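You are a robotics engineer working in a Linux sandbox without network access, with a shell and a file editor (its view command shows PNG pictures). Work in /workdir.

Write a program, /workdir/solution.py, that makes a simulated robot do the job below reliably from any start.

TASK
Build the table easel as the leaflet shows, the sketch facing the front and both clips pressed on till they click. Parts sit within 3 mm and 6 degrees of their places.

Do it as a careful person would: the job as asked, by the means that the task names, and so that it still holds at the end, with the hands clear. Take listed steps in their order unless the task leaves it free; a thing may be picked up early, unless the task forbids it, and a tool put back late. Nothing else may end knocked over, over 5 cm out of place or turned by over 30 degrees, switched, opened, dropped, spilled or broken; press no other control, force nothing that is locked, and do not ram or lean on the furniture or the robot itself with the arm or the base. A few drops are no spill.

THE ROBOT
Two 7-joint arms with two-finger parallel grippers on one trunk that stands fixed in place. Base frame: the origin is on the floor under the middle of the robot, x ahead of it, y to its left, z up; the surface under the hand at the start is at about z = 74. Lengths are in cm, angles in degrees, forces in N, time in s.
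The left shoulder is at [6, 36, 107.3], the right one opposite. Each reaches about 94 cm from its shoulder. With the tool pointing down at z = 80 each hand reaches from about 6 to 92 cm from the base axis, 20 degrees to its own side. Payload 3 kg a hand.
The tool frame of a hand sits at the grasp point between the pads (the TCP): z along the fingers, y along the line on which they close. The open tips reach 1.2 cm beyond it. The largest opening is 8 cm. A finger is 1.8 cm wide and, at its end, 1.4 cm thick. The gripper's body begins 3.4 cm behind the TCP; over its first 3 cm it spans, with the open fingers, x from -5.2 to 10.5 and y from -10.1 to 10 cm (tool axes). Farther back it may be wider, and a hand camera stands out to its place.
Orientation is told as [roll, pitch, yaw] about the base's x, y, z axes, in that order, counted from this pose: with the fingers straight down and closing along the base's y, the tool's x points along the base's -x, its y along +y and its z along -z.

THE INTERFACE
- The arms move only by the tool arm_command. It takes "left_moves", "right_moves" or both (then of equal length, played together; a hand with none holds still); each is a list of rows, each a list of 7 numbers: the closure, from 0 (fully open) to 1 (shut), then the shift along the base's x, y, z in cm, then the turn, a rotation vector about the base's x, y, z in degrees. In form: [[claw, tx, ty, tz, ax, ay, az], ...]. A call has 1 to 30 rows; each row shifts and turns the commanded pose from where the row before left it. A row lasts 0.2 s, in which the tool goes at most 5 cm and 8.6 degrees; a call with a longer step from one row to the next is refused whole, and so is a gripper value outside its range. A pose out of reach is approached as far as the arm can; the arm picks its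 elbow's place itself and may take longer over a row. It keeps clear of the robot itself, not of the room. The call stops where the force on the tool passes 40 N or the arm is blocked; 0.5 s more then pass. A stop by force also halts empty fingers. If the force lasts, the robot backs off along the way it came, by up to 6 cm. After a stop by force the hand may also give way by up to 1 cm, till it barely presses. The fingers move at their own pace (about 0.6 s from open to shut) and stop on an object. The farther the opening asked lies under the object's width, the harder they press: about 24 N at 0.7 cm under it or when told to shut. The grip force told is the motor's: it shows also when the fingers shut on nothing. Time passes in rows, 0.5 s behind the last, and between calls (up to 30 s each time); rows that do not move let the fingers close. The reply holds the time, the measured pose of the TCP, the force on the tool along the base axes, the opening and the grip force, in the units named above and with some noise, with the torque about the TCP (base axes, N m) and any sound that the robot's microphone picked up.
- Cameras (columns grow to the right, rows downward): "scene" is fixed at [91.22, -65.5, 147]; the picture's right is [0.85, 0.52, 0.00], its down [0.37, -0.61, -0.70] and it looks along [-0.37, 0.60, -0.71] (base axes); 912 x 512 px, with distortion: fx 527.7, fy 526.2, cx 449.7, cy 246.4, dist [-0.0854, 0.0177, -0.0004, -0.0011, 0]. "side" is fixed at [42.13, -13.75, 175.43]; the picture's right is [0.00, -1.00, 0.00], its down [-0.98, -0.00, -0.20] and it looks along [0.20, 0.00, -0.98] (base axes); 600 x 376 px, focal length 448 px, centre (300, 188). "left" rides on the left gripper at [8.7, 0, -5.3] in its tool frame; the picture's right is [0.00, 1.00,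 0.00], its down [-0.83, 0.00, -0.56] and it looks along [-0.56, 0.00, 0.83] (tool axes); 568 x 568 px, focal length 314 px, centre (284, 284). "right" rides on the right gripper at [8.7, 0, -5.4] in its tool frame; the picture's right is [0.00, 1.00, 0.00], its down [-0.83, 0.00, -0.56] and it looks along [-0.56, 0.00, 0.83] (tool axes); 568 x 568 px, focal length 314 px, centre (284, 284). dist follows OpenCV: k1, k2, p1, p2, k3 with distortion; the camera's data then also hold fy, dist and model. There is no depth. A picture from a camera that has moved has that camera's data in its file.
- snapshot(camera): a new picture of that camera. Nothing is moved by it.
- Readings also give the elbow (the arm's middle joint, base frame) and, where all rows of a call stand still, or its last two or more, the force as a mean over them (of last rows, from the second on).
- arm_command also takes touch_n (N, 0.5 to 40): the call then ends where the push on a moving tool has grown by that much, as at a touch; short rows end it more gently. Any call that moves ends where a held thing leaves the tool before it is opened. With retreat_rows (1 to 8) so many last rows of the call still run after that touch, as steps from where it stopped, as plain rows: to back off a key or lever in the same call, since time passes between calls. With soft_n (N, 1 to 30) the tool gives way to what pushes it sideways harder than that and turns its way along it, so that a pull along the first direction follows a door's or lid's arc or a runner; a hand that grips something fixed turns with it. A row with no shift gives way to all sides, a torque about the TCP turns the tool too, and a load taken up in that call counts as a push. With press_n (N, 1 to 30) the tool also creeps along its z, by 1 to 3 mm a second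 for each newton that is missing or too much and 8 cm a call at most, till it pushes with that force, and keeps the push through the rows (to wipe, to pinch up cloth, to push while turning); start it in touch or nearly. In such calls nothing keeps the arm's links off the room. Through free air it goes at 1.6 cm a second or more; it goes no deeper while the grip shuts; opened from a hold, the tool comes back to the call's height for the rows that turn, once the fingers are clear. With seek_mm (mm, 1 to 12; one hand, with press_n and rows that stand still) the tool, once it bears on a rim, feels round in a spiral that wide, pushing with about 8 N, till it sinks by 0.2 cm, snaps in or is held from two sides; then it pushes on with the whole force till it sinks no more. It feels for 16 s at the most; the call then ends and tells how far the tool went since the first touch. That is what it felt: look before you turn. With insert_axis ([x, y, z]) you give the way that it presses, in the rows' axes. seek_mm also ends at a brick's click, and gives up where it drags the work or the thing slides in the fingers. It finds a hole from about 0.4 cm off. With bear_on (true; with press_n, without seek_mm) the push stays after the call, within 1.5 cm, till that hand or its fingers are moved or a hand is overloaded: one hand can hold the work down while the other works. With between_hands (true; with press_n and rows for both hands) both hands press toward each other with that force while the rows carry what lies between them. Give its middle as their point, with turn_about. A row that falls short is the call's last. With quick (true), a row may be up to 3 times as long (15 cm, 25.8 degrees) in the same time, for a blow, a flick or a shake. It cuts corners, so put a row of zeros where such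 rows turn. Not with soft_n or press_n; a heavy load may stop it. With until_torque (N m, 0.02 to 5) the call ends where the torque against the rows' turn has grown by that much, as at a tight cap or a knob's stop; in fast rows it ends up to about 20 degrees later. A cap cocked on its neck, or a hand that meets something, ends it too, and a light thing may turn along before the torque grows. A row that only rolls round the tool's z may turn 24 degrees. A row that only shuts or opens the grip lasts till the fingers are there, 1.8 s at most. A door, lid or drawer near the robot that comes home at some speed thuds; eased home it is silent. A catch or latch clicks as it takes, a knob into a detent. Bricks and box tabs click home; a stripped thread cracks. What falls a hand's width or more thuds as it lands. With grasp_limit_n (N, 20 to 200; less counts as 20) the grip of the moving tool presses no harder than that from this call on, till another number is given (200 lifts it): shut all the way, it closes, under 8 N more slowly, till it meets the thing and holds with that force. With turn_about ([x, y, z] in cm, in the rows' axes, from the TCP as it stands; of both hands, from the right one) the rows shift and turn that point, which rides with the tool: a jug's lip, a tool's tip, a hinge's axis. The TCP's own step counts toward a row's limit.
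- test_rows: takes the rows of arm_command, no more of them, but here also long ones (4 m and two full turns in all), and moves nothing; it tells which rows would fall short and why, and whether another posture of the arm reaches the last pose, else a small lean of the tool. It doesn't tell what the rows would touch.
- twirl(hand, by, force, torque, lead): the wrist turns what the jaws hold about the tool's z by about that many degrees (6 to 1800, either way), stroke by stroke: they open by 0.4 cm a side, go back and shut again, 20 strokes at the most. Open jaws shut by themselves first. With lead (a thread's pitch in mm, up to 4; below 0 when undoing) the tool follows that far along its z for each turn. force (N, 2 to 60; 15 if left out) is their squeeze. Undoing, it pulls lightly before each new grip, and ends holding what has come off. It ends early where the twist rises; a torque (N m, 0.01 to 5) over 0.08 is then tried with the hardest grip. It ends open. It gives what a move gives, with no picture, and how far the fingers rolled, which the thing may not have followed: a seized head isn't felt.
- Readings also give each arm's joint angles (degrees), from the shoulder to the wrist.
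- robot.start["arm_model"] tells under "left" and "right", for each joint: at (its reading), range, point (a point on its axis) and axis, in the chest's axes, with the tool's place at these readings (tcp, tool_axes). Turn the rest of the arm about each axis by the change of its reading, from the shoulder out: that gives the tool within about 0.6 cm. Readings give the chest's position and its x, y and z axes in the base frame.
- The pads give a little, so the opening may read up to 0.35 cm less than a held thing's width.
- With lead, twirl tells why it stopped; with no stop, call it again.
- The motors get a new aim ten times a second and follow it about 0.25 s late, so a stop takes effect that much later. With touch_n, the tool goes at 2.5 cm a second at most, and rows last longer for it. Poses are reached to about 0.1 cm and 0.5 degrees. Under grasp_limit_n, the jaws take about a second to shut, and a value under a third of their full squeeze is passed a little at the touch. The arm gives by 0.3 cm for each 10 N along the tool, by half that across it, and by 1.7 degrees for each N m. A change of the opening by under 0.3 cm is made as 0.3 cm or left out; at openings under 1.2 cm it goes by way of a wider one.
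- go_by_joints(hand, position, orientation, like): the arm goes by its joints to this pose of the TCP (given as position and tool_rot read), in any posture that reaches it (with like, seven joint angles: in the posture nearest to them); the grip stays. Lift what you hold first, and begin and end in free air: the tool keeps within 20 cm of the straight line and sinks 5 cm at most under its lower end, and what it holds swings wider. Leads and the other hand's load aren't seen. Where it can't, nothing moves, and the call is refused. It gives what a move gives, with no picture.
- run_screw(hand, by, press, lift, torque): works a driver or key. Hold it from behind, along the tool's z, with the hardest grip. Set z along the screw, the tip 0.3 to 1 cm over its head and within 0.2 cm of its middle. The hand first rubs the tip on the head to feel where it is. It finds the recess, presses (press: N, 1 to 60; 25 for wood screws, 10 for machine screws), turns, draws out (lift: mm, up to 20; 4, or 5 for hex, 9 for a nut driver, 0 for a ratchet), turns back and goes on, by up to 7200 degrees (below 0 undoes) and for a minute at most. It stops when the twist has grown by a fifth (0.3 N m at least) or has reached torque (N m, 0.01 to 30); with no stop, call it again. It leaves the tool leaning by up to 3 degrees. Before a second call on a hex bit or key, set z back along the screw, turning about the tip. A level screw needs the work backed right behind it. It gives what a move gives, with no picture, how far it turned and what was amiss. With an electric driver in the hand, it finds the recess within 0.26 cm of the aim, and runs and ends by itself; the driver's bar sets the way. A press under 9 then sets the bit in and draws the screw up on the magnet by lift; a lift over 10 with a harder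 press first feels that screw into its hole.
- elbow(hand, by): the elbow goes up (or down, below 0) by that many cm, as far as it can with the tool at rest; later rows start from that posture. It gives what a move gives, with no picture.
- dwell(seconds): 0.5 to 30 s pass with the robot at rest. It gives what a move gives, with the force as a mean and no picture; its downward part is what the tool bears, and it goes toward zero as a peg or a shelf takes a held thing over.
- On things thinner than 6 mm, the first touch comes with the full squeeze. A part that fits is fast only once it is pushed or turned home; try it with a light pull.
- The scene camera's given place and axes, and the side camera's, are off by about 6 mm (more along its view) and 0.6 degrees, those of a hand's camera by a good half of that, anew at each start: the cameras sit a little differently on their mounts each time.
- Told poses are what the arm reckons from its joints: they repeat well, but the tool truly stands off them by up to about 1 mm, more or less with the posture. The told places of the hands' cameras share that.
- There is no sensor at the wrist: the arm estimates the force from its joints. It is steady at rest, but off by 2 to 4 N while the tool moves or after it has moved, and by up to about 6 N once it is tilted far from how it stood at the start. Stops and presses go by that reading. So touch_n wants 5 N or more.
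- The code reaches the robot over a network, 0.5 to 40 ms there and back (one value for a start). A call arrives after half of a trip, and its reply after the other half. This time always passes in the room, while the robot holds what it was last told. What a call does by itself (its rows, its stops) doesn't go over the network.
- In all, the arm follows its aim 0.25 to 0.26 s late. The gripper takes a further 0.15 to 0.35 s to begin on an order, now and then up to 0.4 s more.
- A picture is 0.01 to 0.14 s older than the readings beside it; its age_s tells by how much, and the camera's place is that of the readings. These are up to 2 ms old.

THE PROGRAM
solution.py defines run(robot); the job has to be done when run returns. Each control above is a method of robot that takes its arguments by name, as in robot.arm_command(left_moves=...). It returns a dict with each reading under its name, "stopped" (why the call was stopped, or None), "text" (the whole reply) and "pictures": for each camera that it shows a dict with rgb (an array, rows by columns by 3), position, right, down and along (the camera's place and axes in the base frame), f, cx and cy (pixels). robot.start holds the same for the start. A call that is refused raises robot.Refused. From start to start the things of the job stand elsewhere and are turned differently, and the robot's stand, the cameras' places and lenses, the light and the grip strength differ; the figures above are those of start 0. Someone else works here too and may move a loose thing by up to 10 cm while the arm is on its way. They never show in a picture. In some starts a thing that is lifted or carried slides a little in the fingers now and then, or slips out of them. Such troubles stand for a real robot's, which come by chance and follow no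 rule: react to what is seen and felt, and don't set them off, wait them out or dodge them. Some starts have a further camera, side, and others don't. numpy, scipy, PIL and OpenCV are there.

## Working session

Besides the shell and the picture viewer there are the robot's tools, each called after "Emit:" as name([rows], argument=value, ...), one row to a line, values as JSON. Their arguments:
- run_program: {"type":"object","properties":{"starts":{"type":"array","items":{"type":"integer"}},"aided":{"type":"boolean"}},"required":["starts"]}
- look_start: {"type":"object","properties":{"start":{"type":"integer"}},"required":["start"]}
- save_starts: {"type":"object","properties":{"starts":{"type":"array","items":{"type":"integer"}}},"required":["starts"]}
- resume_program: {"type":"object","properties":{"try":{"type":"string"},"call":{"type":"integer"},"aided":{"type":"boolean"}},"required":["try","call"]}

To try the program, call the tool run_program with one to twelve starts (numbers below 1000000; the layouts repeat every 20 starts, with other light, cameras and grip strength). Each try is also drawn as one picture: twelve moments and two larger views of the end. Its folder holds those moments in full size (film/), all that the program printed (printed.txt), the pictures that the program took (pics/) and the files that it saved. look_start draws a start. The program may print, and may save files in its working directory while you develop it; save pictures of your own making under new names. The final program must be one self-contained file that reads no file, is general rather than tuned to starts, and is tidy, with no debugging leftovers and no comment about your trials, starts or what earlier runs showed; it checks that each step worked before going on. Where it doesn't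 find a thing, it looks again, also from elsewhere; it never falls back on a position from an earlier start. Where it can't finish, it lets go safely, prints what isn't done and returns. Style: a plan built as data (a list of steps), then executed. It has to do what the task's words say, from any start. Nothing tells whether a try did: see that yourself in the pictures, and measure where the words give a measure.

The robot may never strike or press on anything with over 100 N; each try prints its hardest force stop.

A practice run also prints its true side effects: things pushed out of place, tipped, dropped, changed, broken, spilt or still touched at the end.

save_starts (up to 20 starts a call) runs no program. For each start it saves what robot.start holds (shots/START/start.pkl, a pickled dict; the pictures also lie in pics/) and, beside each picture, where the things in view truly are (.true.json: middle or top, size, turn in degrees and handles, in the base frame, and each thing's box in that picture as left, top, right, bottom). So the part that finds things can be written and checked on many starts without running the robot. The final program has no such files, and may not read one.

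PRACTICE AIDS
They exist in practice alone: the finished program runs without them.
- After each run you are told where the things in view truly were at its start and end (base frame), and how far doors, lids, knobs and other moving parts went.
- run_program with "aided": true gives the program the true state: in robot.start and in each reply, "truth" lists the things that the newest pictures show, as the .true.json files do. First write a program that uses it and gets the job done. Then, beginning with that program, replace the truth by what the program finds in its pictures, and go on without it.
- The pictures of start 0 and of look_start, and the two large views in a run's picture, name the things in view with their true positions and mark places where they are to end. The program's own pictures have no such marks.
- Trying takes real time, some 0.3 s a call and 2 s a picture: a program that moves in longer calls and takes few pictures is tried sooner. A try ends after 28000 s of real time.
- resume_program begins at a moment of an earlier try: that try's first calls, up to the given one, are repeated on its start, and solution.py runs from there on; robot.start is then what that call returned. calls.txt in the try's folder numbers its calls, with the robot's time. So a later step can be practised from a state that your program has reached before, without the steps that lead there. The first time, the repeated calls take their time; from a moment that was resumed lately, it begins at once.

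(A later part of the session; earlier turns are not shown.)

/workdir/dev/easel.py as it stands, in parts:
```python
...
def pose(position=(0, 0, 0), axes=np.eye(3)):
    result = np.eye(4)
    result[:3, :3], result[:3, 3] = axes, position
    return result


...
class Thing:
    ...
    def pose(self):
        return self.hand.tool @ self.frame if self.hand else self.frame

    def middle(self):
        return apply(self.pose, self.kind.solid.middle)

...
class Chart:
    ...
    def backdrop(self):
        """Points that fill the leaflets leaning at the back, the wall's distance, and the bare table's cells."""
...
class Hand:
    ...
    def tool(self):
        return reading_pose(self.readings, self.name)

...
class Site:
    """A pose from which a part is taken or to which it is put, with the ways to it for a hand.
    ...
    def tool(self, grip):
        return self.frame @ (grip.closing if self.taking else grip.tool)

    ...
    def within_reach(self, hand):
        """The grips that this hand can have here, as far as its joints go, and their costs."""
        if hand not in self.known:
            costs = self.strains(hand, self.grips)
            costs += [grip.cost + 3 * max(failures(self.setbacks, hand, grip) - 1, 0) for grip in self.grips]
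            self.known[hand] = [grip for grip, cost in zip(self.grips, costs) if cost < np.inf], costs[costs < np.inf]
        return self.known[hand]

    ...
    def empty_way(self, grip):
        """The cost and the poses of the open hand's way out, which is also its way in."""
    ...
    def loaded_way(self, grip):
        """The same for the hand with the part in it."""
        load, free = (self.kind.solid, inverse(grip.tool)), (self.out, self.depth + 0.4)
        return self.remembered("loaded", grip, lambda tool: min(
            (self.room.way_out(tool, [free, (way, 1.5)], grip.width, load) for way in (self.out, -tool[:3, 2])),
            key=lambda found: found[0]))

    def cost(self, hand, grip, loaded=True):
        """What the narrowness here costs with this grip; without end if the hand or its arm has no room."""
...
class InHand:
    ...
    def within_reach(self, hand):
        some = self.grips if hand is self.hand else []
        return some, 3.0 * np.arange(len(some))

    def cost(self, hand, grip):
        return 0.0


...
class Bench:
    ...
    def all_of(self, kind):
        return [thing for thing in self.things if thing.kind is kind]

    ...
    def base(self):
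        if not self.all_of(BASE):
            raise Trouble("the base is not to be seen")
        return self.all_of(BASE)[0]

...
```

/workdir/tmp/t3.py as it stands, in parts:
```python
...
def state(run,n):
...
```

```bash
cd /workdir; cat src/h_grips.py
```

```text
# ---------------------------------------------------------------------------- choosing a grip

# tool, closing: the tool's pose in the part's frame once it is held, and while the fingers close on it;
# slack: how much wider than the part they open for it; rock: by how many degrees it can rock between the pads.
FIRM, HINGED, WEDGED = 0.4, 2.0, 5.0
Grip = namedtuple("Grip", "tool closing width cost slack rock", defaults=[1.6, FIRM])
# A part in a hinged grip swings down, unless it is kept this near to upright: the cosine of its tilt.
HANGING = 0.93

# Where each part can be pinched: the point between the pads, the line on which they close, the width, a cost.
PINCHES = {
    SIDE: [((0, 0.7, 12.3), X, 0.9, 0)]
    + [((0, y, z), X, 0.9, 4) for y, z in ((-4.6, 2), (4.8, 2), (0, 1.2), (2.4, 9))],
    RAIL: [((x, 0, z), Y, 0.9, 0.3 * abs(x) + cost) for x in (0, -0.6, 0.6, -3, 3, -7.5, 7.5)
           for z, cost in ((1.8, 0), (2.6, 0.4), (1.0, 2))],
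    LEDGE: [((x, 0, z), Y, 2.9, 0.1 * abs(x) + cost) for x in (0, -4, 4, -8.3, 8.3, -8.8, 8.8)
            for z, cost in ((1.5, 0), (1.8, 0.3), (0.6, 2))],
    BOARD: [((x, 0, z), Y, 0.6, 0.2 * abs(x) + z - 13.3) for x in (0, -2.5, 2.5, -8.3, 8.3) for z in (13.3, 14.1)]
    + [((x, 0, z), Y, 0.6, 4) for x, z in ((-8.3, 8), (8.3, 8), (-8.3, 1.4), (0, 1.4), (8.3, 1.4))],
    CLIP: [((x, 0, 2.0), Y, 1.3, 3 * abs(x)) for x in (0, -0.4, 0.4, -0.9, 0.9)] + [((0, 0, 0.9), Y, 1.3, 4)],
    CUP: [(x * np.cross(across, Z) + z * Z, across, 3.6, 0.3 * abs(x) + cost) for across in (X, Y)
          for x in (0, -1.1, 1.1) for z, cost in ((4.6, 0), (5.3, 0.3), (6.0, 0.8), (0.8, 3))]
    + [(y * across + 5.2 * Z, across, 0.25, 2) for across in (X, Y) for y in (-1.675, 1.675)],
}
# A light bar that stands close to something may be taken askew: it tips into line with the pads.
SKEWS = {RAIL: (0, -15, 15), LEDGE: (0, -12, 12)}
# The same for parts that lie flat, which only the fingertips get round. A side's upright is a wedge, and of
# the board they get only the ears beside its notches, which turn between them as on a hinge.
WEDGE = turn(X, -7.7) @ Y
TIP_PINCHES = {
    SIDE: [((0, -3.9, 1.8), Z, 3.6, 1), ((0, 5.2, 2.3), Z, 4.6, 2)]
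    + [((0, 0.13 + 0.1375 * z, z), WEDGE, 7.1 - 0.273 * z, 2) for z in (6.3, 8.5, 11)],
    RAIL: [((x, 0, 1.4), Z, 2.8, 1 + 0.1 * abs(x)) for x in (0, -2, 2, -4.3, 4.3, -7.4, 7.4, -7.9, 7.9)],
    LEDGE: [((x, 0, 1.15), Z, 2.3, 1 + 0.1 * abs(x)) for x in (0, -4, 4, -8.5, 8.5)],
    CLIP: [((0, 0, z), X, 3.0, 1) for z in (1.3, 1.9)] + [((0, 0, 1.3), Z, 2.6, 1)],
    CUP: [((0, 0, 3.0), Z, 6.0, 3)],
    BOARD: [((x, 0, 16.05), X, 2.4, 1) for x in (-8.3, 8.3)],
}
SLANTS = (-48, -42, -34, -25, -17, -8, 0, 8, 17, 25, 34, 42, 48)


def tool_axes(across, along):
    """The two ways to hold the tool along one line and close it along another: with the camera to either side."""
    return [np.c_[np.cross(way, along), way, along] for way in (across, -across)]


@functools.cache
def grips(kind):
    """All grips on a part: each pinch from every direction."""
    found = []
    for (point, across, width, cost), skew in itertools.product(PINCHES[kind], SKEWS.get(kind, (0,))):
        for along in (turn(across, degrees) @ -Z for degrees in np.arange(0, 360, 7.5)):
            if not skew or along[2] < -0.8:
                found += [Grip(pose(point, axes), pose(point, turn(X, skew) @ axes), width, cost + abs(skew) / 5)
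                          for axes in tool_axes(across, along)]
    thin = X if kind is SIDE else Y
    for (point, across, width, cost), down in itertools.product(TIP_PINCHES.get(kind, ()), (thin, -thin)):
        for degrees, slack in itertools.product((0,) if kind is BOARD else SLANTS, (1.6, 0.7)):
            along, slant = turn(across, degrees) @ down, np.tan(np.radians(degrees))
            tips = point + (kind.solid.high @ thin - 0.2) * down + 1.2 * slant * np.cross(across, down)
            tcp = tips - (1.2 + 0.9 * abs(slant)) * along
            rock = HINGED if kind is BOARD else WEDGED if across is WEDGE else FIRM
            found += [Grip(pose(tcp, axes), pose(tcp, axes), width, cost + (degrees / 35) ** 2 + 1.6 - slack, slack,
                           rock) for axes in tool_axes(across, along)]
    return found


def lean(tool):
    return np.degrees(np.arccos(np.clip(-tool[..., 2, 2], -1, 1)))


def strain(hand, tools, most_lean=62):
    """Postures for these tool poses and what each costs; out of reach costs without end."""
    tools = np.asarray(tools)
    postures, costs = np.zeros((len(tools), 7)), np.full(len(tools), np.inf)
    upright = lean(tools) < most_lean
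    if upright.any():
        found, reached = hand.chain.solve(tools[upright])
        room = np.minimum(found - hand.chain.low, hand.chain.high - found).min(1)
        cost = (lean(tools[upright]) / 35) ** 2 + (np.maximum(25 - room, 0) / 12) ** 2
        cost += (np.maximum(60 - found[:, 3], 0) / 15) ** 2 + (np.maximum(np.abs(found[:, 4]) - 40, 0) / 50) ** 2
        cost += np.maximum(-hand.outward * tools[upright, 1, 3], 0) / 25
        postures[upright], costs[upright] = found, np.where(reached, cost, np.inf)
    return postures, costs


def cheapest(options, extra_cost, count=1, limit=14.0):
    """The best of some (cost, option) pairs, with a further cost that is worked out only where it can matter."""
    best = []
    for cost, option in sorted(options, key=lambda entry: entry[0]):
        if cost >= limit:
            break
        cost += extra_cost(option)
        if cost < limit:
            best = sorted(best + [(cost, option)], key=lambda entry: entry[0])[:count]
            limit = best[-1][0] if len(best) == count else limit
    return best


def failures(setbacks, hand, grip):
    """How many of these failed moves were made by this hand with a grip like this one."""
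    return sum(move.hand is hand and np.less(difference(move.grip.tool, grip.tool), (3, 25)).all() for move in setbacks)


class Site:
    """A pose from which a part is taken or to which it is put, with the ways to it for a hand.

    The part comes out of it along `out`, and is free once it has gone as far as `depth`.
    """

    def __init__(self, kind, frame, room, out=Z, depth=1.5, taking=False, hold=FIRM, setbacks=()):
        self.kind, self.frame, self.room, self.out, self.depth, self.taking = kind, frame, room, out, depth, taking
        self.grips = [grip for grip in grips(kind) if grip.rock == hold]
        self.setbacks, self.known = setbacks, {}

    def tool(self, grip):
        return self.frame @ (grip.closing if self.taking else grip.tool)

    def gap(self, grip):
        return grip.width + (grip.slack if self.taking else 1.0)

    def strains(self, hand, some):
        return strain(hand, np.reshape([self.tool(grip) for grip in some], (-1, 4, 4)))[1]

    def within_reach(self, hand):
        """The grips that this hand can have here, as far as its joints go, and their costs."""
        if hand not in self.known:
            costs = self.strains(hand, self.grips)
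            costs += [grip.cost + 3 * max(failures(self.setbacks, hand, grip) - 1, 0) for grip in self.grips]
            self.known[hand] = [grip for grip, cost in zip(self.grips, costs) if cost < np.inf], costs[costs < np.inf]
        return self.known[hand]

    def remembered(self, topic, grip, work_out):
        key = topic, grip.slack, self.tool(grip).tobytes()
            self.known[key] = work_out(self.tool(grip))

    def empty_way(self, grip):
        """The cost and the poses of the open hand's way out, which is also its way in."""
        def work_out(tool):
            part = apply(self.frame, self.kind.outline)
            if not self.taking:
                part = part[(GRIPPER.distance(apply(inverse(tool), part)) > ROOMY) & (grip.rock != HINGED)]
            return self.room.plus(part).way_out(tool, [(-tool[:3, 2], 6)], self.gap(grip))
        return self.remembered("empty", grip, work_out)

    def loaded_way(self, grip):
        """The same for the hand with the part in it."""
        load, free = (self.kind.solid, inverse(grip.tool)), (self.out, self.depth + 0.4)
        return self.remembered("loaded", grip, lambda tool: min(
            (self.room.way_out(tool, [free, (way, 1.5)], grip.width, load) for way in (self.out, -tool[:3, 2])),
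            key=lambda found: found[0]))

    def cost(self, hand, grip, loaded=True):
        """What the narrowness here costs with this grip; without end if the hand or its arm has no room."""
        if grip.rock == HINGED and not self.taking and self.frame[2, 2] < HANGING:
            return np.inf
        cost, path = self.empty_way(grip)
        if path and loaded:
            more, lifting = self.loaded_way(grip)
            cost, path = cost + more, lifting and path + lifting

        def arm_follows(tool):
            postures, reached = hand.chain.solve([tool, *path], margin=6 - 25 * self.room.grace)
            clearance = min(self.room.arm_clearance(hand.chain, posture) for posture in postures)
            return reached.all() and np.ptp(postures, axis=0).max() < 90 and clearance > 1.5 - 8 * self.room.grace
        return cost if path and self.remembered(hand.name, grip, arm_follows) else np.inf


class InHand:
    """Takes the place of the site that a part comes from, when a hand holds it already."""

    def __init__(self, thing, room):
        self.kind, self.room, self.hand = thing.kind, room, thing.hand
        self.grips = [thing.grip._replace(tool=inverse(thing.frame))]
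        far, angle = difference(thing.grip.tool, self.grips[0].tool)
        self.grips += [thing.grip] * int(far < 0.4 and angle < 5)

    def within_reach(self, hand):
        some = self.grips if hand is self.hand else []
        return some, 3.0 * np.arange(len(some))

    def cost(self, hand, grip):
        return 0.0


# ---------------------------------------------------------------------------- planning a move

# A hand with this grip brings the part to a site. There the other hand may take it over, with the onward grip.
Move = namedtuple("Move", "action hand grip site onward", defaults=[None])

# Balls that cover a gripper, as middle and radius, and places at which the two hands can meet.
GRIPPER_BALLS = np.array([(0, y, -7, 4.0) for y in (-7.5, -4, 0, 4, 7.5)] + [(0, y, -1.5, 1.8) for y in (-2, 2)]
                         + [(0, 0, z, 6.5) for z in (-15, -22)] + [(9.2, 0, -6.4, 3.0), (-3.5, 0, -6.4, 2.8)])
HANDS_APART = 2.0
MEETING_PLACES = list(itertools.product((46, 58), (-10, 0, 10), (94, 101, 108)))


def shortlist(hands, site, count, way=None):
    """The cheapest hands and grips for one site alone; if a way up is given, such as can set the part down so."""
    options = [(cost, (hand, grip)) for hand in hands for grip, cost in zip(*site.within_reach(hand))
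               if way is None or fits_on_table(way @ grip.tool, grip.width)]
    return cheapest(options, lambda option: site.cost(*option), count)


def fits_on_table(tool, gap):
    """Whether a hand at this pose over a level top leans little enough and keeps off that top."""
    return lean(tool) < 56 and min(apply(tool, solid.corners)[:, 2].min() for solid in (GRIPPER, fingers(gap))) > 0.05


def direct(hands, source, targets):
    """The cheapest move that brings a part straight to one of the targets."""
    options = []
    for hand in hands:
        some, costs = source.within_reach(hand)
        options += [(cost, Move("put in", hand, grip, target)) for target in targets
                    for grip, cost in zip(some, costs + target.strains(hand, some)) if grip.rock != WEDGED]

    def narrowness(move):
        if move.site.empty_way(move.grip)[0] == np.inf:
            return np.inf
        return source.cost(move.hand, move.grip) + move.site.cost(move.hand, move.grip)
    return cheapest(options, narrowness)


def setting_down(hands, source, way, spots_for):
    """The cheapest move that sets a part down this way up at a spot on the table."""
    holds = shortlist(hands, source, 25, way)
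    spots = spots_for(way) if holds else []
    options = [(cost + more, Move("set down", hand, grip, spot)) for cost, (hand, grip) in holds if spots
               for spot, more in zip(spots, strain(hand, [spot.tool(grip) for spot in spots])[1])]
    return cheapest(options, lambda move: move.site.cost(move.hand, move.grip), limit=24)


def by_way_of(hands, source, targets, way, spots_for):
    """The same for a spot from which another grip leads to one of the targets."""
    firsts = shortlist(hands, source, 25, way)
    seconds = [entry for target in targets if firsts for entry in shortlist(hands, target, 5, way)]
    spots = spots_for(way) if seconds else []
    if not spots:
        return []
    ups = [Site(spot.kind, spot.frame, spot.room, depth=spot.depth, taking=True) for spot in spots]
    putting, taking = (
        np.array([cost + strain(hand, [site.tool(grip) for site in sites])[1] for cost, (hand, grip) in holds])
        for holds, sites in ((firsts, spots), (seconds, ups)))
    least = putting.min(0) + taking.min(0)
    moves = {}

    def narrowness(i):
        down = cheapest(zip(putting[:, i], (hold for _, hold in firsts)), lambda hold: spots[i].cost(*hold))
        up = down and cheapest(zip(taking[:, i], (hold for _, hold in seconds)), lambda hold: ups[i].cost(*hold))
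        moves[i] = down and Move("set down", *down[0][1], spots[i])
        return down[0][0] + up[0][0] - least[i] if up else np.inf
    return [(cost, moves[i]) for cost, i in cheapest(zip(least, range(len(spots))), narrowness, limit=24)]


def crowding(ours, theirs):
    """What it costs to have two grippers on a part at once, for every pair of these grips."""
    radii, costs = GRIPPER_BALLS[:, 3], []
    balls = np.vstack([apply(grip.tool, GRIPPER_BALLS[:, :3]) for grip in theirs])
    ways = np.array([grip.tool[:3, 2] for grip in theirs])
    for grip in ours:
        gaps = (cdist(balls, apply(grip.tool, GRIPPER_BALLS[:, :3])) - radii).min(1).reshape(len(theirs), -1)
        gaps, angles = (gaps - radii).min(1), np.degrees(np.arccos(np.clip(ways @ grip.tool[:3, 2], -1, 1)))
        costs.append(np.where(gaps > HANDS_APART, np.maximum(6 - gaps, 0) ** 2 / 4, np.inf)
                     + np.maximum(angles - 100, 0) / 20)
    return np.array(costs)


def from_hand_to_hand(hands, source, targets, and_back=False):
    """The cheapest move to the other hand, which takes the part with a grip that leads to one of the targets.

    With `and_back` it takes it with one from which the first hand can get such a grip.
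    """
    options = []
    for giver, taker in (hands, hands[::-1]):
        firsts, putter = shortlist([giver], source, 60), giver if and_back else taker
        lasts = [entry for target in targets if firsts for entry in shortlist([putter], target, 60)]
        if lasts:
            (here, givings), (there, takings) = (
                (np.array([cost for cost, _ in some]), [grip for _, (_, grip) in some]) for some in (firsts, lasts))
            if and_back:
                middles = [grip for grip in grips(source.kind) if grip.slack > 1 and grip.rock == FIRM]
                there = (crowding(takings, middles) + there[:, None]).min(0) + [grip.cost / 4 for grip in middles]
                takings = middles
            costs = here[:, None] + there + crowding(givings, takings)
            options += [(costs[i, j], (giver, givings[i], taker, takings[j])) for i, j in np.argwhere(costs < 25)]
    found, tried = [], []
    for cost, (giver, giving, taker, taking) in sorted(options, key=lambda entry: entry[0])[:2000]:
        relation = inverse(giving.tool) @ taking.tool
        if len(found) < 4 and len(tried) < 25 and not any(
                hand is giver and difference(relation, other)[1] < 12 for hand, other in tried):
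            tried.append((giver, relation))
            found += [(cost + more, Move("hand over", giver, giving, site, taking))
                      for more, site in meeting(source, giver, giving, taker, taking)]
    return sorted(found, key=lambda entry: entry[0])[:1]


def meeting(source, giver, giving, taker, taking):
    """The best site in the air for a handover: both tools lean alike, each to the side of its own arm."""
    across = unit(apply(giving.tool, -20 * Z) - apply(taking.tool, -20 * Z)) * giver.outward
    ahead = unit(np.cross(across, 0.01 * taking.tool[:3, 0] - giving.tool[:3, 2] - taking.tool[:3, 2]))
    centred = pose(axes=[ahead, across, np.cross(ahead, across)]) @ pose(-(giving.tool + taking.tool)[:3, 3] / 2)
    frames = [pose(place, turn(Z, yaw) @ turn(Y, pitch)) @ centred
              for place in MEETING_PLACES for yaw in range(-50, 51, 25) for pitch in range(0, 360, 30)]
    (givers, here), (takers, there) = (strain(hand, np.array(frames) @ grip.tool, most_lean=95)
                                       for hand, grip in ((giver, giving), (taker, taking)))

    def narrowness(i):
        if cdist(arm_balls(giver.chain, givers[i]), arm_balls(taker.chain, takers[i])).min() < 2 * BALL + 4:
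            return np.inf
        cost = Site(source.kind, frames[i], source.room, depth=0).cost(giver, giving)
        for hand, grip, other, theirs, posture in ((taker, taking, giver, giving, givers[i]),
                                                   (giver, giving, taker, taking, takers[i])):
            if cost < np.inf:
                room = source.room.plus(arm_points(other.chain, posture, frames[i] @ theirs.tool, theirs.width + 1.0))
                cost += Site(source.kind, frames[i], room, taking=hand is taker).cost(hand, grip, loaded=False)
        return cost
    costs = here + there + [(frame[2, 3] - TABLE) / 20 for frame in frames]
    likely = sorted((cost, i) for i, cost in enumerate(costs) if giving.rock != HINGED or frames[i][2, 2] > HANGING)
    return [(cost, Site(source.kind, frames[i], source.room, depth=0))
            for cost, i in cheapest(likely[:40], narrowness, limit=30)]


def hoisted(hands, source):
    """The cheapest move that lifts a lying board by one of its ears, till it hangs free."""
    site = Site(source.kind, source.frame, source.room, depth=19, taking=True, hold=HINGED, setbacks=source.setbacks)
    return [(cost, Move("hoist", *hold, site)) for cost, hold in shortlist(hands, site, 1)]


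def presses(kind, frame):
    """Poses of the nearly shut fingers just over a lying part, from which their tips can come down on it."""
    skin, middle, found = apply(frame, kind.skin), apply(frame, kind.skin.mean(0)), []
    top = skin[kind.skin_normals @ frame[2, :3] > 0.7]
    reach = np.linalg.norm(top - middle, axis=1).max()
    for offset in [0 * X] + [way * reach * 0.55 for way in (X, -X, Y, -Y, Z, -Z)] * int(reach > 6):
        aim = middle + frame[:3, :3] @ offset
        near = top[np.linalg.norm((top - aim)[:, :2], axis=1) < 1.7]
        if len(near) and (not offset.any() or abs(frame[2, :3] @ unit(offset)) < 0.7):
            spot = np.r_[aim[:2], near[:, 2].max() + 0.5]
            for yaw, tilt in itertools.product(range(0, 360, 15), (0, -17, 17, -34, 34)):
                axes = turn(Z, yaw) @ turn(Y, tilt) @ TOOL_DOWN
                tool = inverse(frame) @ pose(spot - axes @ (-0.9 * np.sign(tilt), 0, 1.2), axes)
                found.append(Grip(tool, tool, 0.0, offset.any() + abs(tilt) / 20, 1.2))
    return found


def dragged(hands, source, bare):
    """The best move that slides a lying part into the open: if it can, to where the fingers get round it."""
    kind, start, room = source.kind, source.frame, source.room
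    corners, middle = apply(start, kind.solid.corners), apply(start, kind.skin.mean(0))
    near = room.points[np.linalg.norm(room.points - middle, axis=1) < 30]
    low, others = near[near[:, 2] < corners[:, 2].max() + 0.5], cKDTree(near)
    free = cKDTree(np.vstack([bare, apply(start, kind.skin)[:, :2]]))
    some = presses(kind, start) if corners[:, 2].min() < TABLE + 2.5 and np.ptp(corners[:, 2]) < 5.5 else []
    holds = cheapest([(cost + press.cost, (hand, press)) for hand in hands if some
                      for press, cost in zip(some, source.strains(hand, some))],
                     lambda hold: source.cost(*hold, loaded=False), count=30)
    if not holds:
        return []

    def leeway(frame):
        return kind.solid.distance(apply(inverse(frame), low)).min(initial=3)

    def openness(frame):
        return np.minimum(others.query(apply(frame, kind.skin[::5]) + Z)[0], 8).mean()
    ends, least = [], min(leeway(start), 0.4) - 0.15
    for heading, far, spin in itertools.product(range(0, 360, 10), (2.5, 4.5, 7, 10, 14), (0, -25, 25)):
        end = pose(middle + far * turn(Z, heading) @ X, turn(Z, spin)) @ pose(-middle) @ start
        gain = openness(end) - openness(start)
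        if (gain > 0.2 and free.query(apply(end, kind.solid.corners)[:, :2])[0].max() < 0.9
                and all(leeway(frame) > least for frame in divided([start, end], 1, 6))):
            ends.append((far / 5 + abs(spin) / 20 - gain, end))
    found = []
    for cost, end in sorted(ends, key=lambda entry: entry[0])[:24]:
        way = [Site(kind, frame, room, taking=True) for frame in divided([start, end], 3, 15)]
        for pressing, hold in cheapest(holds, lambda hold: max(site.cost(*hold, loaded=False) for site in way[::-1])):
            there = Site(kind, settled(kind, end), room, taking=True, hold=HINGED if kind is BOARD else FIRM)
            pinches = shortlist(hands, there, 1)
            found.append((cost + pressing + (pinches[0][0] if pinches else 15), Move("drag", *hold, way[-1])))
    return sorted(found, key=lambda entry: entry[0])[:1]


def lookouts(hand, room, hiders, points, blind):
    """Tool poses, well apart, from which a free hand sees these points, looking across the direction `blind`."""
    angles = list(itertools.product(range(0, 360, 15), (110, 125, 140), range(0, 360, 45)))
    cameras = [(far, pose(points.mean(0) - far * axes[:, 2], axes @ turn(X, aside)))
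               for axes in Rotation.from_euler("ZXZ", angles, degrees=True).as_matrix()
               for far in (22, 27, 33, 40) for aside in (8, -20)]
    tools = np.array([camera for _, camera in cameras]) @ inverse(hand.mount)
    sights = unit(points.mean(0) - np.array([camera[:3, 3] for _, camera in cameras]))
    postures, costs = strain(hand, tools)
    costs = 0.3 * costs + [(far / 20) ** 2 for far, _ in cameras] + 6 * (sights @ blind) ** 2 + 2 * sights[:, 2] ** 2

    @functools.cache
    def hindrance(i):
        if room.spare(tools[i], WIDEST).min() < 3 or room.arm_clearance(hand.chain, postures[i]) < 3.5:
            return np.inf
        seen_from = inverse(cameras[i][1])
        solids = [(solid, seen_from @ frame) for solid, frame in hiders + [(fingers(WIDEST), tools[i])]]
        return 7 * (first_hit(solids, apply(seen_from, points)) < 0.99).mean()
    for _ in range(4):
        for _, i in cheapest(zip(costs, range(len(tools))), hindrance):
            costs[np.linalg.norm(tools[:, :3, 3] - tools[i, :3, 3], axis=1) < 14] = np.inf
            yield tools[i]
```

```bash
cd /workdir; cat src/g_room.py; cat tmp/u2.py tmp/t3.py tmp/u3.py; ls runs/047_start83/state*
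```

```text
# ---------------------------------------------------------------------------- keeping clear

GRIPPER_POINTS = GRIPPER.outline(1.0)
BALL = 6.5
ROOMY = 1.5


def arm_balls(chain, posture):
    """The middles of balls that cover the wrist and the forearm."""
    (tool,), (points,), (axes,) = chain.forward(posture[None])
    wrist, forearm = points[4], unit(points[3] - points[4])
    spots = [wrist + along * forearm + across * axes[5] for along in (0, 9) for across in (-5, 0, 5)]
    return np.array(spots + [wrist + 18 * forearm, wrist + 27 * forearm, points[3], apply(tool, -20 * Z)])


@functools.cache
def finger_points(gap):
    return fingers(gap).outline(0.4)


def arm_points(chain, posture, tool, gap):
    """Points over a whole arm, for the other one to keep clear of."""
    ball = BALL * unit(Solid([block((-1, 1), (-1, 1), (-1, 1))]).skin(0.5)[0])
    return np.vstack([apply(tool, GRIPPER_POINTS), apply(tool, finger_points(round(gap, 1))),
                      *(middle + ball for middle in arm_balls(chain, posture))])


class Room:
    """What a hand and its load must keep clear of: the table, the wall and a cloud of points."""

    def __init__(self, points, wall, grace=0.0):
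        self.points, self.wall, self.grace = points, wall, grace

    def plus(self, *clouds):
        return Room(np.vstack([self.points, *clouds]), self.wall, self.grace)

    def eased(self):
        """The same room with narrower margins, so that a plan under way is not given up for a hair's breadth."""
        return Room(self.points, self.wall, 0.12)

    def clearance(self, solid, frame, enough=3.0):
        """The distance of a solid at this pose from everything, as far as it is less than enough."""
        corners = apply(frame, solid.corners)
        near = self.points
        for axis, low, high in zip((2, 1, 0), corners.min(0)[::-1] - enough, corners.max(0)[::-1] + enough):
            near = near[(near[:, axis] > low) & (near[:, axis] < high)]
        return min(corners[:, 2].min() - TABLE + 0.1, self.wall - 1.5 - corners[:, 0].max(),
                   solid.distance(apply(inverse(frame), near)).min(initial=enough))

    def arm_clearance(self, chain, posture):
        balls = arm_balls(chain, posture)
        near = self.points[self.points[:, 2] > balls[:, 2].min() - BALL - 3]
        nearest = cdist(balls, near).min() if len(near) else np.inf
        return min(nearest, balls[:, 2].min() - TABLE, self.wall - balls[:, 0].max()) - BALL

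    def spare(self, tool, gap, load=None):
        """The clearances of the gripper's body, the fingers and the load: a solid and its pose in the tool."""
        return np.array([self.clearance(GRIPPER, tool), self.clearance(fingers(round(gap, 1)), tool),
                         self.clearance(load[0], tool @ load[1]) if load else 3])

    def way_out(self, tool, legs, gap, load=None):
        """Follows legs, each a direction and a length, and goes on along the last until there is room.

        Gives the cost of the way's narrowness and the poses at its bends and its end.
        """
        tightest, path = self.spare(tool, gap, load), []
        least = np.array([0.3, 0.12, min(-0.2, tightest[2] - 0.1)]) - self.grace
        for direction, length in legs:
            last = len(path) == len(legs) - 1
            for far in np.arange(0, 24 + 25 * self.grace if last else length, 1.5):
                spare = self.spare(shifted(tool, far * direction), gap, load)
                tightest = np.minimum(tightest, spare)
                if (tightest < least).any():
                    return np.inf, None
                if last and far >= length and spare.min() >= ROOMY:
                    cost = np.maximum((ROOMY, 0.45, -1) - tightest, 0) ** 2 @ (0.6, 6, 0)
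                    return cost, path + [shifted(tool, far * direction)]
            tool = shifted(tool, length * direction)
            path.append(tool)
        return np.inf, None

    def routes(self, hand, goal, gap, load=None):
        """Tool poses along ways to a goal that keep clear: low and direct ones first, then some that dodge."""
        chain, start = hand.chain, hand.tool
        (last,), (reached,) = chain.solve([goal], margin=2.0)
        at_ends = [self.spare(end, gap, load) - 0.4 for end in (start, goal)]
        arm_needs = min(0, self.arm_clearance(chain, hand.posture) - 0.4)
        dodges = (0 * Y, 16 * hand.outward * Y, -10 * start[:3, 2], 10 * hand.outward * Y - 10 * X)
        for margin, dodge in itertools.product((2.5, 1.0), dodges) if reached else ():
            for height in (0, *np.arange(min(start[2, 3], goal[2, 3]) + 4, 130, 4)):
                raised = [shifted(end, Z * max(height - end[2, 3], 0)) for end in (shifted(start, dodge), goal)]
                corners = [hand.posture, *chain.solve(raised, [hand.posture, last], margin=2.0)[0], last]
                postures = np.vstack([np.linspace(a, b, int(np.abs(b - a).max() / 2) + 2)[1:]
                                      for a, b in zip(corners, corners[1:])])
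                tools = chain.forward(postures)[0]
                needed = np.minimum(margin, np.minimum(*(
                    spare + 0.1 * np.linalg.norm(tools[:, :3, 3] - end[:3, 3], axis=1)[:, None]
                    for spare, end in zip(at_ends, (start, goal)))))
                if all((self.spare(tool, gap, load) >= least).all() and self.arm_clearance(chain, posture) > arm_needs
                       for tool, posture, least in zip(tools, postures, needed)):
                    yield thinned([start, *tools[:-1], goal])
                    break


def thinned(path):
    """As few of a path's poses as leave each step within one row."""
    kept = [path[0]]
    for here, after in zip(path[1:], path[2:]):
        far, angle = difference(kept[-1], after)
        if far > 4.2 or angle > 7.8:
            kept.append(here)
    return kept[1:] + [path[-1]]
import sys,time; sys.path.insert(0,'/workdir/tmp')
from t3 import *
def show(run,n,drop=None):
    b,view=state(run,n); t0=time.time()
    if drop: drop(b)
    step=b.next_step()
    try:
        t,src,m=b.choose(step)
        print(run,step.name,t.middle().round(1),m.action,m.hand.name,m.grip.tool[:3,3].round(1),round(lean(m.site.tool(m.grip))),apply(m.site.frame,t.kind.solid.middle).round(1),yaw_of(m.site.frame@inverse(t.pose)),m.onward and (m.onward.tool[:3,3].round(1),round(lean(m.site.tool(m.onward)))),round(time.time()-t0))
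    except Trouble as e: print(run,step.name,e,round(time.time()-t0))
if __name__=='__main__':
  if len(sys.argv)>1:
    for a in sys.argv[1:]: show('runs/'+a.split(':')[0],int(a.split(':')[1]))
  else:
    for run,n in [('runs/028_start3',111),('runs/027_start5',210),('runs/028_start6',115),('runs/028_start12',115)]: show(run,n)
    show('runs/028_start3',111,lambda b:b.forget(b.all_of(RAIL)[0]))
import sys; sys.path.insert(0,'/workdir/dev')
from tools import *
import devrun
def state(run,n):
    _,b=devrun.load_state(f'{run}/state_{n}.pkl')
    d=pickle.load(open(run+'/spy.pkl','rb')); H={h.name:h for h in b.hands}; V={}
    for p in d['pics']:
        p=dict(p); p['rgb']=cv2.imdecode(p['rgb'],1); V[p['call']]=(p,H[p['arm']])
    def view(c):
        for n_,name,k,o in d['calls']:
            if n_<c and name!='snapshot': b.hands[0].readings.update(o)
        if c not in V: return None
        return View(V[c][0],V[c][1])
    return b,view
import sys; sys.path.insert(0,'/workdir/dev')
from tools import *
ims=[]
class V: pass
for a in sys.argv[2:]:
    r,cs=a.split(':'); d=pickle.load(open('runs/'+r+'/spy.pkl','rb'))
    for p in d['pics']:
        if p['call'] in map(int,cs.split(',')):
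            v=V(); v.rgb=cv2.imdecode(p['rgb'],1); im=overlay(v,[],float(sys.argv[1])).copy(); cv2.putText(im,str(p['call']),(4,16),0,.6,(0,255,255),2); ims.append(im)
grid(ims,min(len(ims),max(1,int(1300/ims[0].shape[1]))))
runs/047_start83/state_126.pkl
runs/047_start83/state_170.pkl
runs/047_start83/state_20.pkl
runs/047_start83/state_200.pkl
runs/047_start83/state_243.pkl
runs/047_start83/state_288.pkl
runs/047_start83/state_327.pkl
runs/047_start83/state_381.pkl
runs/047_start83/state_441.pkl
runs/047_start83/state_463.pkl
runs/047_start83/state_485.pkl
runs/047_start83/state_507.pkl
runs/047_start83/state_59.pkl
runs/047_start83/state_97.pkl
```

```bash
cd /workdir; cat > tmp/z2.py <<'E'
import sys; sys.path.insert(0,'/workdir/tmp')
from t3 import *
b,view=state('runs/047_start83',441)
cup=b.all_of(CUP)[0]; print(cup.middle(),b.wall, b.base.pose[:3,3])
room=b.room(cup)
near=b.backdrop[np.linalg.norm(b.backdrop[:,:2]-cup.middle()[:2],axis=1)<25]
print(len(near),near.min(0),near.max(0))
site=Site(CUP,cup.pose,room,taking=True)
for h in b.hands:
    g,c=site.within_reach(h); print(h.name,len(g),np.sort(c)[:5])
    e=[site.empty_way(x)[0] for x in g]; print(' empty ok',np.isfinite(e).sum())
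    l=[site.loaded_way(x)[0] for x,ee in zip(g,e) if ee<np.inf]; print(' loaded ok',np.isfinite(l).sum())
    k=[site.cost(h,x)+cc for x,ee,cc in zip(g,e,c) if ee<np.inf]; print(' all ok',np.sort(k)[:5])
    for x,ee,cc in zip(g,e,c):
        if ee<np.inf: print('   ',x.tool[:3,3].round(1),site.tool(x)[:3,2].round(2),site.tool(x)[:3,0].round(2),round(cc,1),round(ee,1),round(site.cost(h,x),1))
import matplotlib; matplotlib.use('Agg')
E
python3 tmp/z2.py 2>&1 | head -60; ls runs/047_start83/film
```

```text
[85.92621435  1.84076046 77.02768883] 112.67199999999967 [65.44586294  0.07548777 74.03032932]
1616 [ 90.2 -20.4  74. ] [110.86666667  16.4        102.8       ]
left 103 [1.88752443 1.88994163 2.10052259 2.10257796 2.24496955]
 empty ok 3
 loaded ok 3
 all ok [inf inf inf]
    [0.  1.1 4.6] [ 0.49  0.1  -0.87] [0.85 0.18 0.5 ] 2.4 0.0 inf
    [0.  1.1 5.3] [ 0.49  0.1  -0.87] [0.85 0.18 0.5 ] 2.4 0.0 inf
    [0.  1.1 6. ] [ 0.49  0.1  -0.87] [0.85 0.18 0.5 ] 2.8 0.0 inf
right 88 [1.88881257 1.88945397 2.08363999 2.08412134 2.19891357]
 empty ok 3
 loaded ok 3
 all ok [inf inf inf]
    [0.  1.1 4.6] [ 0.49  0.1  -0.87] [0.85 0.18 0.5 ] 2.6 0.0 inf
    [0.  1.1 5.3] [ 0.49  0.1  -0.87] [0.85 0.18 0.5 ] 2.6 0.0 inf
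    [0.  1.1 6. ] [ 0.49  0.1  -0.87] [0.85 0.18 0.5 ] 2.8 0.0 inf
Traceback (most recent call last):
  File "/workdir/tmp/z2.py", line 16, in <module>
    import matplotlib; matplotlib.use('Agg')
    ^^^^^^^^^^^^^^^^^
ModuleNotFoundError: No module named 'matplotlib'
00_0s.png
01_46s.png
02_79s.png
03_107s.png
04_138s.png
05_176s.png
06_229s.png
07_285s.png
08_357s.png
09_442s.png
10_575s.png
11_710s.png
```

View /workdir/runs/047_start83/film/11_710s.png

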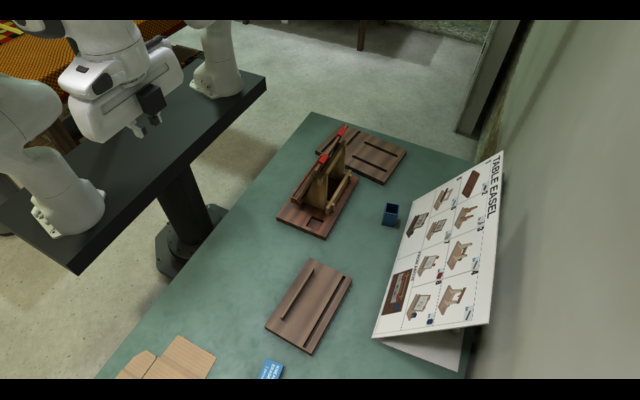

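```bash
cd /workdir; cat src/e_find.py; for s in 23 43 63; do grep -h "way cup" runs/*_start$s/log.txt; done
```

```text
# ---------------------------------------------------------------------------- finding things

CELL = 0.4
FACES_UP = [np.eye(3), turn(X, 90), turn(X, -90), turn(X, 180), turn(Y, 90), turn(Y, -90)]


def table_shade(views):
    """The table's shade in one camera: that of the greenest part of what lies before the robot."""
    cells = np.array(list(itertools.product(range(40, 90), range(-35, 35), [TABLE])))
    shades = []
    for view in views:
        points = apply(inverse(view.camera()), cells)
        shades.append(sample(view.shades, view.project(points[Fit([], {}, []).visible(view, points)])[None])[0])
    shades = np.vstack(shades)
    shade = np.median(shades[shades[:, 0] < np.percentile(shades[:, 0], 30)], axis=0)
    return np.median(shades[np.abs(shades - shade)[:, :2].max(1) < 0.07], axis=0)


def resting(kind):
    """The different ways in which a part can lie on a level top, each with its middle over the origin."""
    ways = []
    for axes in FACES_UP:
        size = np.abs(axes) @ (kind.solid.high - kind.solid.low)
        same = any(np.allclose(axes[2] @ twin[:3, :3], way[2, :3]) for way in ways for twin in kind.twins)
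        if size[2] < 4 * size[:2].min() and not same:
            ways.append(pose(Z * size[2] / 2 - axes @ kind.solid.middle, axes))
    return ways


def ways_up(kind, upright):
    """The same with those that look alike, as far as the part lies (0) or stands on its head (-1) in them."""
    return [way @ twin for way in resting(kind) for twin in kind.twins if round(way[2, 2]) == upright]


def tipped(kind, way):
    """A way up; for a small part also the same on one of its edges, from which it drops back when it is let go."""
    tips = itertools.product((X, Y), (14, -14)) if kind.solid.radius < 5 else ()
    frames = [pose(axes=turn(*tip)) @ way for tip in tips]
    return [way] + [shifted(frame, -Z * apply(frame, kind.solid.corners)[:, 2].min()) for frame in frames]


def settled(kind, frame):
    """The pose in which a part comes to rest on the table when it is let go a little askew."""
    up = frame[:3, :3] @ np.round(frame[2, :3] / np.abs(frame[2, :3]).max() * 0.501)
    edge = min(apply(frame, kind.solid.corners), key=lambda corner: corner[2])
    return pose((*edge[:2], TABLE), Rotation.align_vectors([Z], [up])[0].as_matrix()) @ pose(-edge) @ frame


def apart(kind, a, b):
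    """How far a part's corners lie apart in two poses; a turn that leaves it looking the same doesn't count."""
    box = kind.solid.box
    return min(np.linalg.norm(apply(a @ twin, box) - apply(b, box), axis=1).max() for twin in kind.twins)


def nearest_twin(kind, a, b):
    """Of the turns that leave a part looking the same, the one that takes pose a nearest to b."""
    return min(kind.twins, key=lambda twin: difference(a @ twin, b)[1])


def crowded(thing, scene, share):
    """Whether more than this share of a thing would lie in the bulk of another one."""
    for other in scene:
        points = apply(inverse(other.pose) @ thing.pose, thing.kind.skin[::7])
        if other.hand is None and (other.kind.solid.distance(points) < 0.05).mean() > share:
            return True
    return False


class Chart:
    """What several pictures show on level planes over the table, as far as no known thing hides it."""

    def __init__(self, views, scene, x=(18, 116), y=(-70, 62)):
        self.views, self.scene = views, scene
        self.cells = np.stack(np.meshgrid(np.arange(*x, CELL), np.arange(*y, CELL), [0.0], indexing="ij"), -1)[:, :, 0]
        self.depths = []
        for view in views:
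            pixels = np.stack(np.meshgrid(*(np.arange(0.0, n, 4) for n in view.rgb.shape[1::-1])), -1)
            depth = first_hit(Fit([], {}, scene).hiders(view), view.rays(pixels).reshape(-1, 3))
            depth = np.minimum(depth, 500).reshape(pixels.shape[:2]).astype(np.float32)
            self.depths.append(cv2.erode(depth, np.ones((3, 3))))

    def agreed(self, colour, height):
        """How well the pictures agree that each cell at this height is of this material.

        Bare table speaks more against it than another colour does, which may be something in front.
        """
        logs, count = -0.5, 0.25
        for view, depth in zip(self.views, self.depths):
            points = apply(inverse(view.camera()), self.cells + Z * height)
            pixels = view.project(points)
            seen = view.contains(pixels) & (points[..., 2] > 2) & (points[..., 2] < sample(depth, pixels / 4) + 1)
            likeness = np.maximum(view.likeness(colour), 0.3 - 0.22 * view.likeness("table"))
            logs, count = logs + seen * sample(np.log(likeness), pixels), count + seen
        return np.exp(logs / count)

    def guesses(self, kind, ways, floors, count):
        """The poses at which the part's footprint best matches its colour."""
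        found = []
        for way, floor in itertools.product(ways, floors):
            middle = apply(way, kind.solid.middle)
            layer = self.agreed(kind.colour, floor + middle[2]).astype(np.float32)
            half = int((kind.solid.radius + 2) / CELL)
            for yaw in range(0, 360, 4):
                placed = pose(axes=turn(Z, yaw)) @ way
                scores = cv2.filter2D(layer, -1, footprint(kind, placed, half), borderType=cv2.BORDER_REPLICATE)
                peaks = np.argwhere((scores == cv2.dilate(scores, np.ones((7, 7)))) & (scores > 0.12))
                for i, j in sorted(peaks, key=lambda at: -scores[tuple(at)])[:4]:
                    found.append((scores[i, j], shifted(placed, self.cells[i, j] + Z * floor)))
        return self.distinct(kind, [frame for _, frame in sorted(found, key=lambda entry: -entry[0])], count)

    def distinct(self, kind, frames, count):
        """The first of these poses that differ from each other and that no known thing rules out."""
        kept = []
        for frame in frames:
            if (len(kept) < count and all(apart(kind, frame, other) > 0.25 * kind.solid.radius for other in kept)
                    and not crowded(Thing(kind, frame), self.scene, 0.3)):
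                kept.append(frame)
        return kept

    def cover(self, kind, frames, border):
        """For each pose, how much more the part's faces show its colours than a border round its box does."""
        rng, edges = np.random.default_rng(0), kind.solid.box[BLOCK_EDGES]
        lengths = np.linalg.norm(edges[:, 1] - edges[:, 0], axis=1)
        starts, ends = rng.choice(edges, 48, p=lengths / lengths.sum()).transpose(1, 0, 2)
        faces, rims = rng.choice(kind.skin, 24), starts + rng.random((48, 1)) * (ends - starts)
        juts = unit(np.sign(((starts + ends) / 2 - kind.solid.middle).round(3)))
        inner, outer = np.zeros((2, 2, len(frames)))
        for view, depth in zip(self.views, self.depths):
            seen = inverse(view.camera()) @ frames
            across = unit(np.cross(ends - starts, rims + seen[:, None, :3, 3] @ seen[:, :3, :3]))
            jut = (across * juts).sum(-1, keepdims=True)
            likeness = np.maximum(view.likeness(kind.colour), view.likeness("paper") * kind.papered.any())
            for sums, points, counts in ((inner, faces, 1.0),
                                         (outer, rims + border * np.sign(jut) * across, np.abs(jut[..., 0]) > 0.7)):
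                points = points @ seen[:, :3, :3].transpose(0, 2, 1) + seen[:, None, :3, 3]
                pixels = view.project(points)
                counts = counts * view.contains(pixels) * (points[..., 2] < sample(depth, pixels / 4) + 1)
                sums += (counts * sample(likeness, pixels)).sum(1), counts.sum(1)
        return inner[0] / (inner[1] + 12) - (outer[0] + 5) / (outer[1] + 10)

    def tumbled(self, kind, place, count):
        """Poses at any tilt near a place. Broods of random ones are bred till they match the part's colours.

        As the colours hardly tell which way round the part lies, each pose comes with its three half turns.
        """
        rng, middle = np.random.default_rng(0), kind.solid.middle
        corners = kind.solid.box - middle
        levers = 0.7 * np.sqrt(kind.solid.radius ** 2 - corners[0] ** 2)
        spins, middles = Rotation.random(20000, rng), rng.normal((*place[:2], TABLE + 1), (11, 11, 3), (20000, 3))
        for broods, step in zip((48, 32, 24, 16, 16, 12, 12, 12, count), np.geomspace(2.0, 0.25, 9)):
            frames = np.tile(np.eye(4), (len(middles), 1, 1))
            frames[:, :3, :3] = spins.as_matrix()
            middles[:, 2] = np.maximum(middles[:, 2], TABLE - (frames[:, 2, :3] @ corners.T).min(1))
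            frames[:, :3, 3] = middles - spins.apply(middle)
            best = self.distinct(kind, frames[np.argsort(-self.cover(kind, frames, 0.3 + step / 2))], broods)
            parents = np.repeat(best, 3000 // broods, axis=0)
            shifts, turns = rng.normal(size=(2, len(parents), 3)) * step * rng.random((len(parents), 1))
            spins = Rotation.from_matrix(parents[:, :3, :3]) * Rotation.from_rotvec(turns / levers)
            middles = parents[:, :3, :3] @ middle + parents[:, :3, 3] + shifts
        return [frame @ pose(middle, turn(axis, 180)) @ pose(-middle) for frame in best for axis in (0 * X, X, Y, Z)]

    def backdrop(self):
        """Points that fill the leaflets leaning at the back, the wall's distance, and the bare table's cells."""
        patches, _ = ndimage.label(ndimage.binary_erosion(self.agreed("table", TABLE) > 0.62))
        central = patches[:, np.abs(self.cells[0, :, 1]) < 25]
        bare = np.isin(patches, np.flatnonzero(np.bincount(central.ravel()) * CELL ** 2 > 20)) & (patches > 0)
        pale = cv2.blur(np.float32(self.agreed("paper", TABLE) > 0.4), (5, 11)) > 0.5
        xs, ys = self.cells[:, 0, 0], self.cells[0, :, 1]
        rows = np.flatnonzero(bare.sum(0) * CELL > 5)
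        fronts = np.full(len(ys), np.inf)
        for row in rows:
            ground = np.flatnonzero(bare[:, row])
            behind = np.flatnonzero(pale[:, row] & (xs > xs[ground[5]] + 25))
            fronts[row] = xs[behind[0] if len(behind) else ground[-1]]
        wall = np.percentile(fronts[rows], 92)
        fronts = ndimage.minimum_filter(ndimage.grey_opening(ndimage.median_filter(fronts, 31), 31), 9) - 0.6
        for x, y, _ in (point for thing in self.scene for point in apply(thing.pose, thing.kind.outline[::5])):
            fronts[np.abs(ys - y) < 2] = np.maximum(fronts[np.abs(ys - y) < 2], x + 0.5)
        points = [(x, y, TABLE + z) for y, front in zip(ys[::4], fronts[::4]) if front < wall - 5
                  for z in np.arange(0, 29, 1.6) for x in np.arange(front + z / 1.65, min(front + 22, wall), 2.5)]
        return np.reshape(points, (-1, 3)), wall, self.cells[bare][:, :2]


def footprint(kind, frame, half):
    """Weights for matching: positive under the part, negative in a ring around it."""
    under = np.zeros((2 * half + 1,) * 2, np.uint8)
    for corners in apply(frame, kind.solid.blocks):
        hull = cv2.convexHull(np.rint(16 * (corners[:, 1::-1] / CELL + half)).astype(np.int32))
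        cv2.fillConvexPoly(under, hull, 1, shift=4)
    away = cv2.distanceTransform(1 - under, cv2.DIST_L2, 3) * CELL
    ring = (away > 0.5) & (away < 1.8)
    return np.float32(under / under.sum() - ring / ring.sum())


def mount_error(hand, cm, degrees):
    return Unknown(pose(hand.mount[:3, 3]), cm, degrees)


def pixels_for(cm, thing, views):
    """How many pixels this length takes up at the thing, in the nearest picture."""
    return int(np.clip(max(cm * v.f / np.linalg.norm(v.camera()[:3, 3] - thing.middle()) for v in views), 8, 30))


def recognise(kind, guesses, views, scene, load=(), hands=(), askew=False):
    """Fits a part with its load at each guessed pose; gives the best quality and its fit.

    The cameras of the given hands are adjusted too. A part that may be askew is free to tip and rise.
    """
    best = 0.0, None
    for frame in guesses:
        thing = Thing(kind, frame)
        if askew:
            for cm, degrees in ((1.0, 10), (0.6, 6)):
                Fit(views, {thing: loose(thing, cm, degrees)}, scene).search(30).refine().commit()
        unknowns = {thing: (loose if askew else at_rest)(thing, 0.7, min(15, 30 / kind.solid.radius))}
        unknowns.update({hand: mount_error(hand, 0.35, 0.3) for hand in hands})
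        riders = {Thing(rider, frame @ seat): thing for rider, seat in load}
        fit = Fit(views, unknowns, scene, riders).search(pixels_for(2.2, thing, views)).refine()
        if not crowded(Thing(kind, fit.motion(thing) @ thing.frame), scene, 0.4):
            best = max(best, (fit.quality(thing), fit), key=lambda entry: entry[0])
    return best
```

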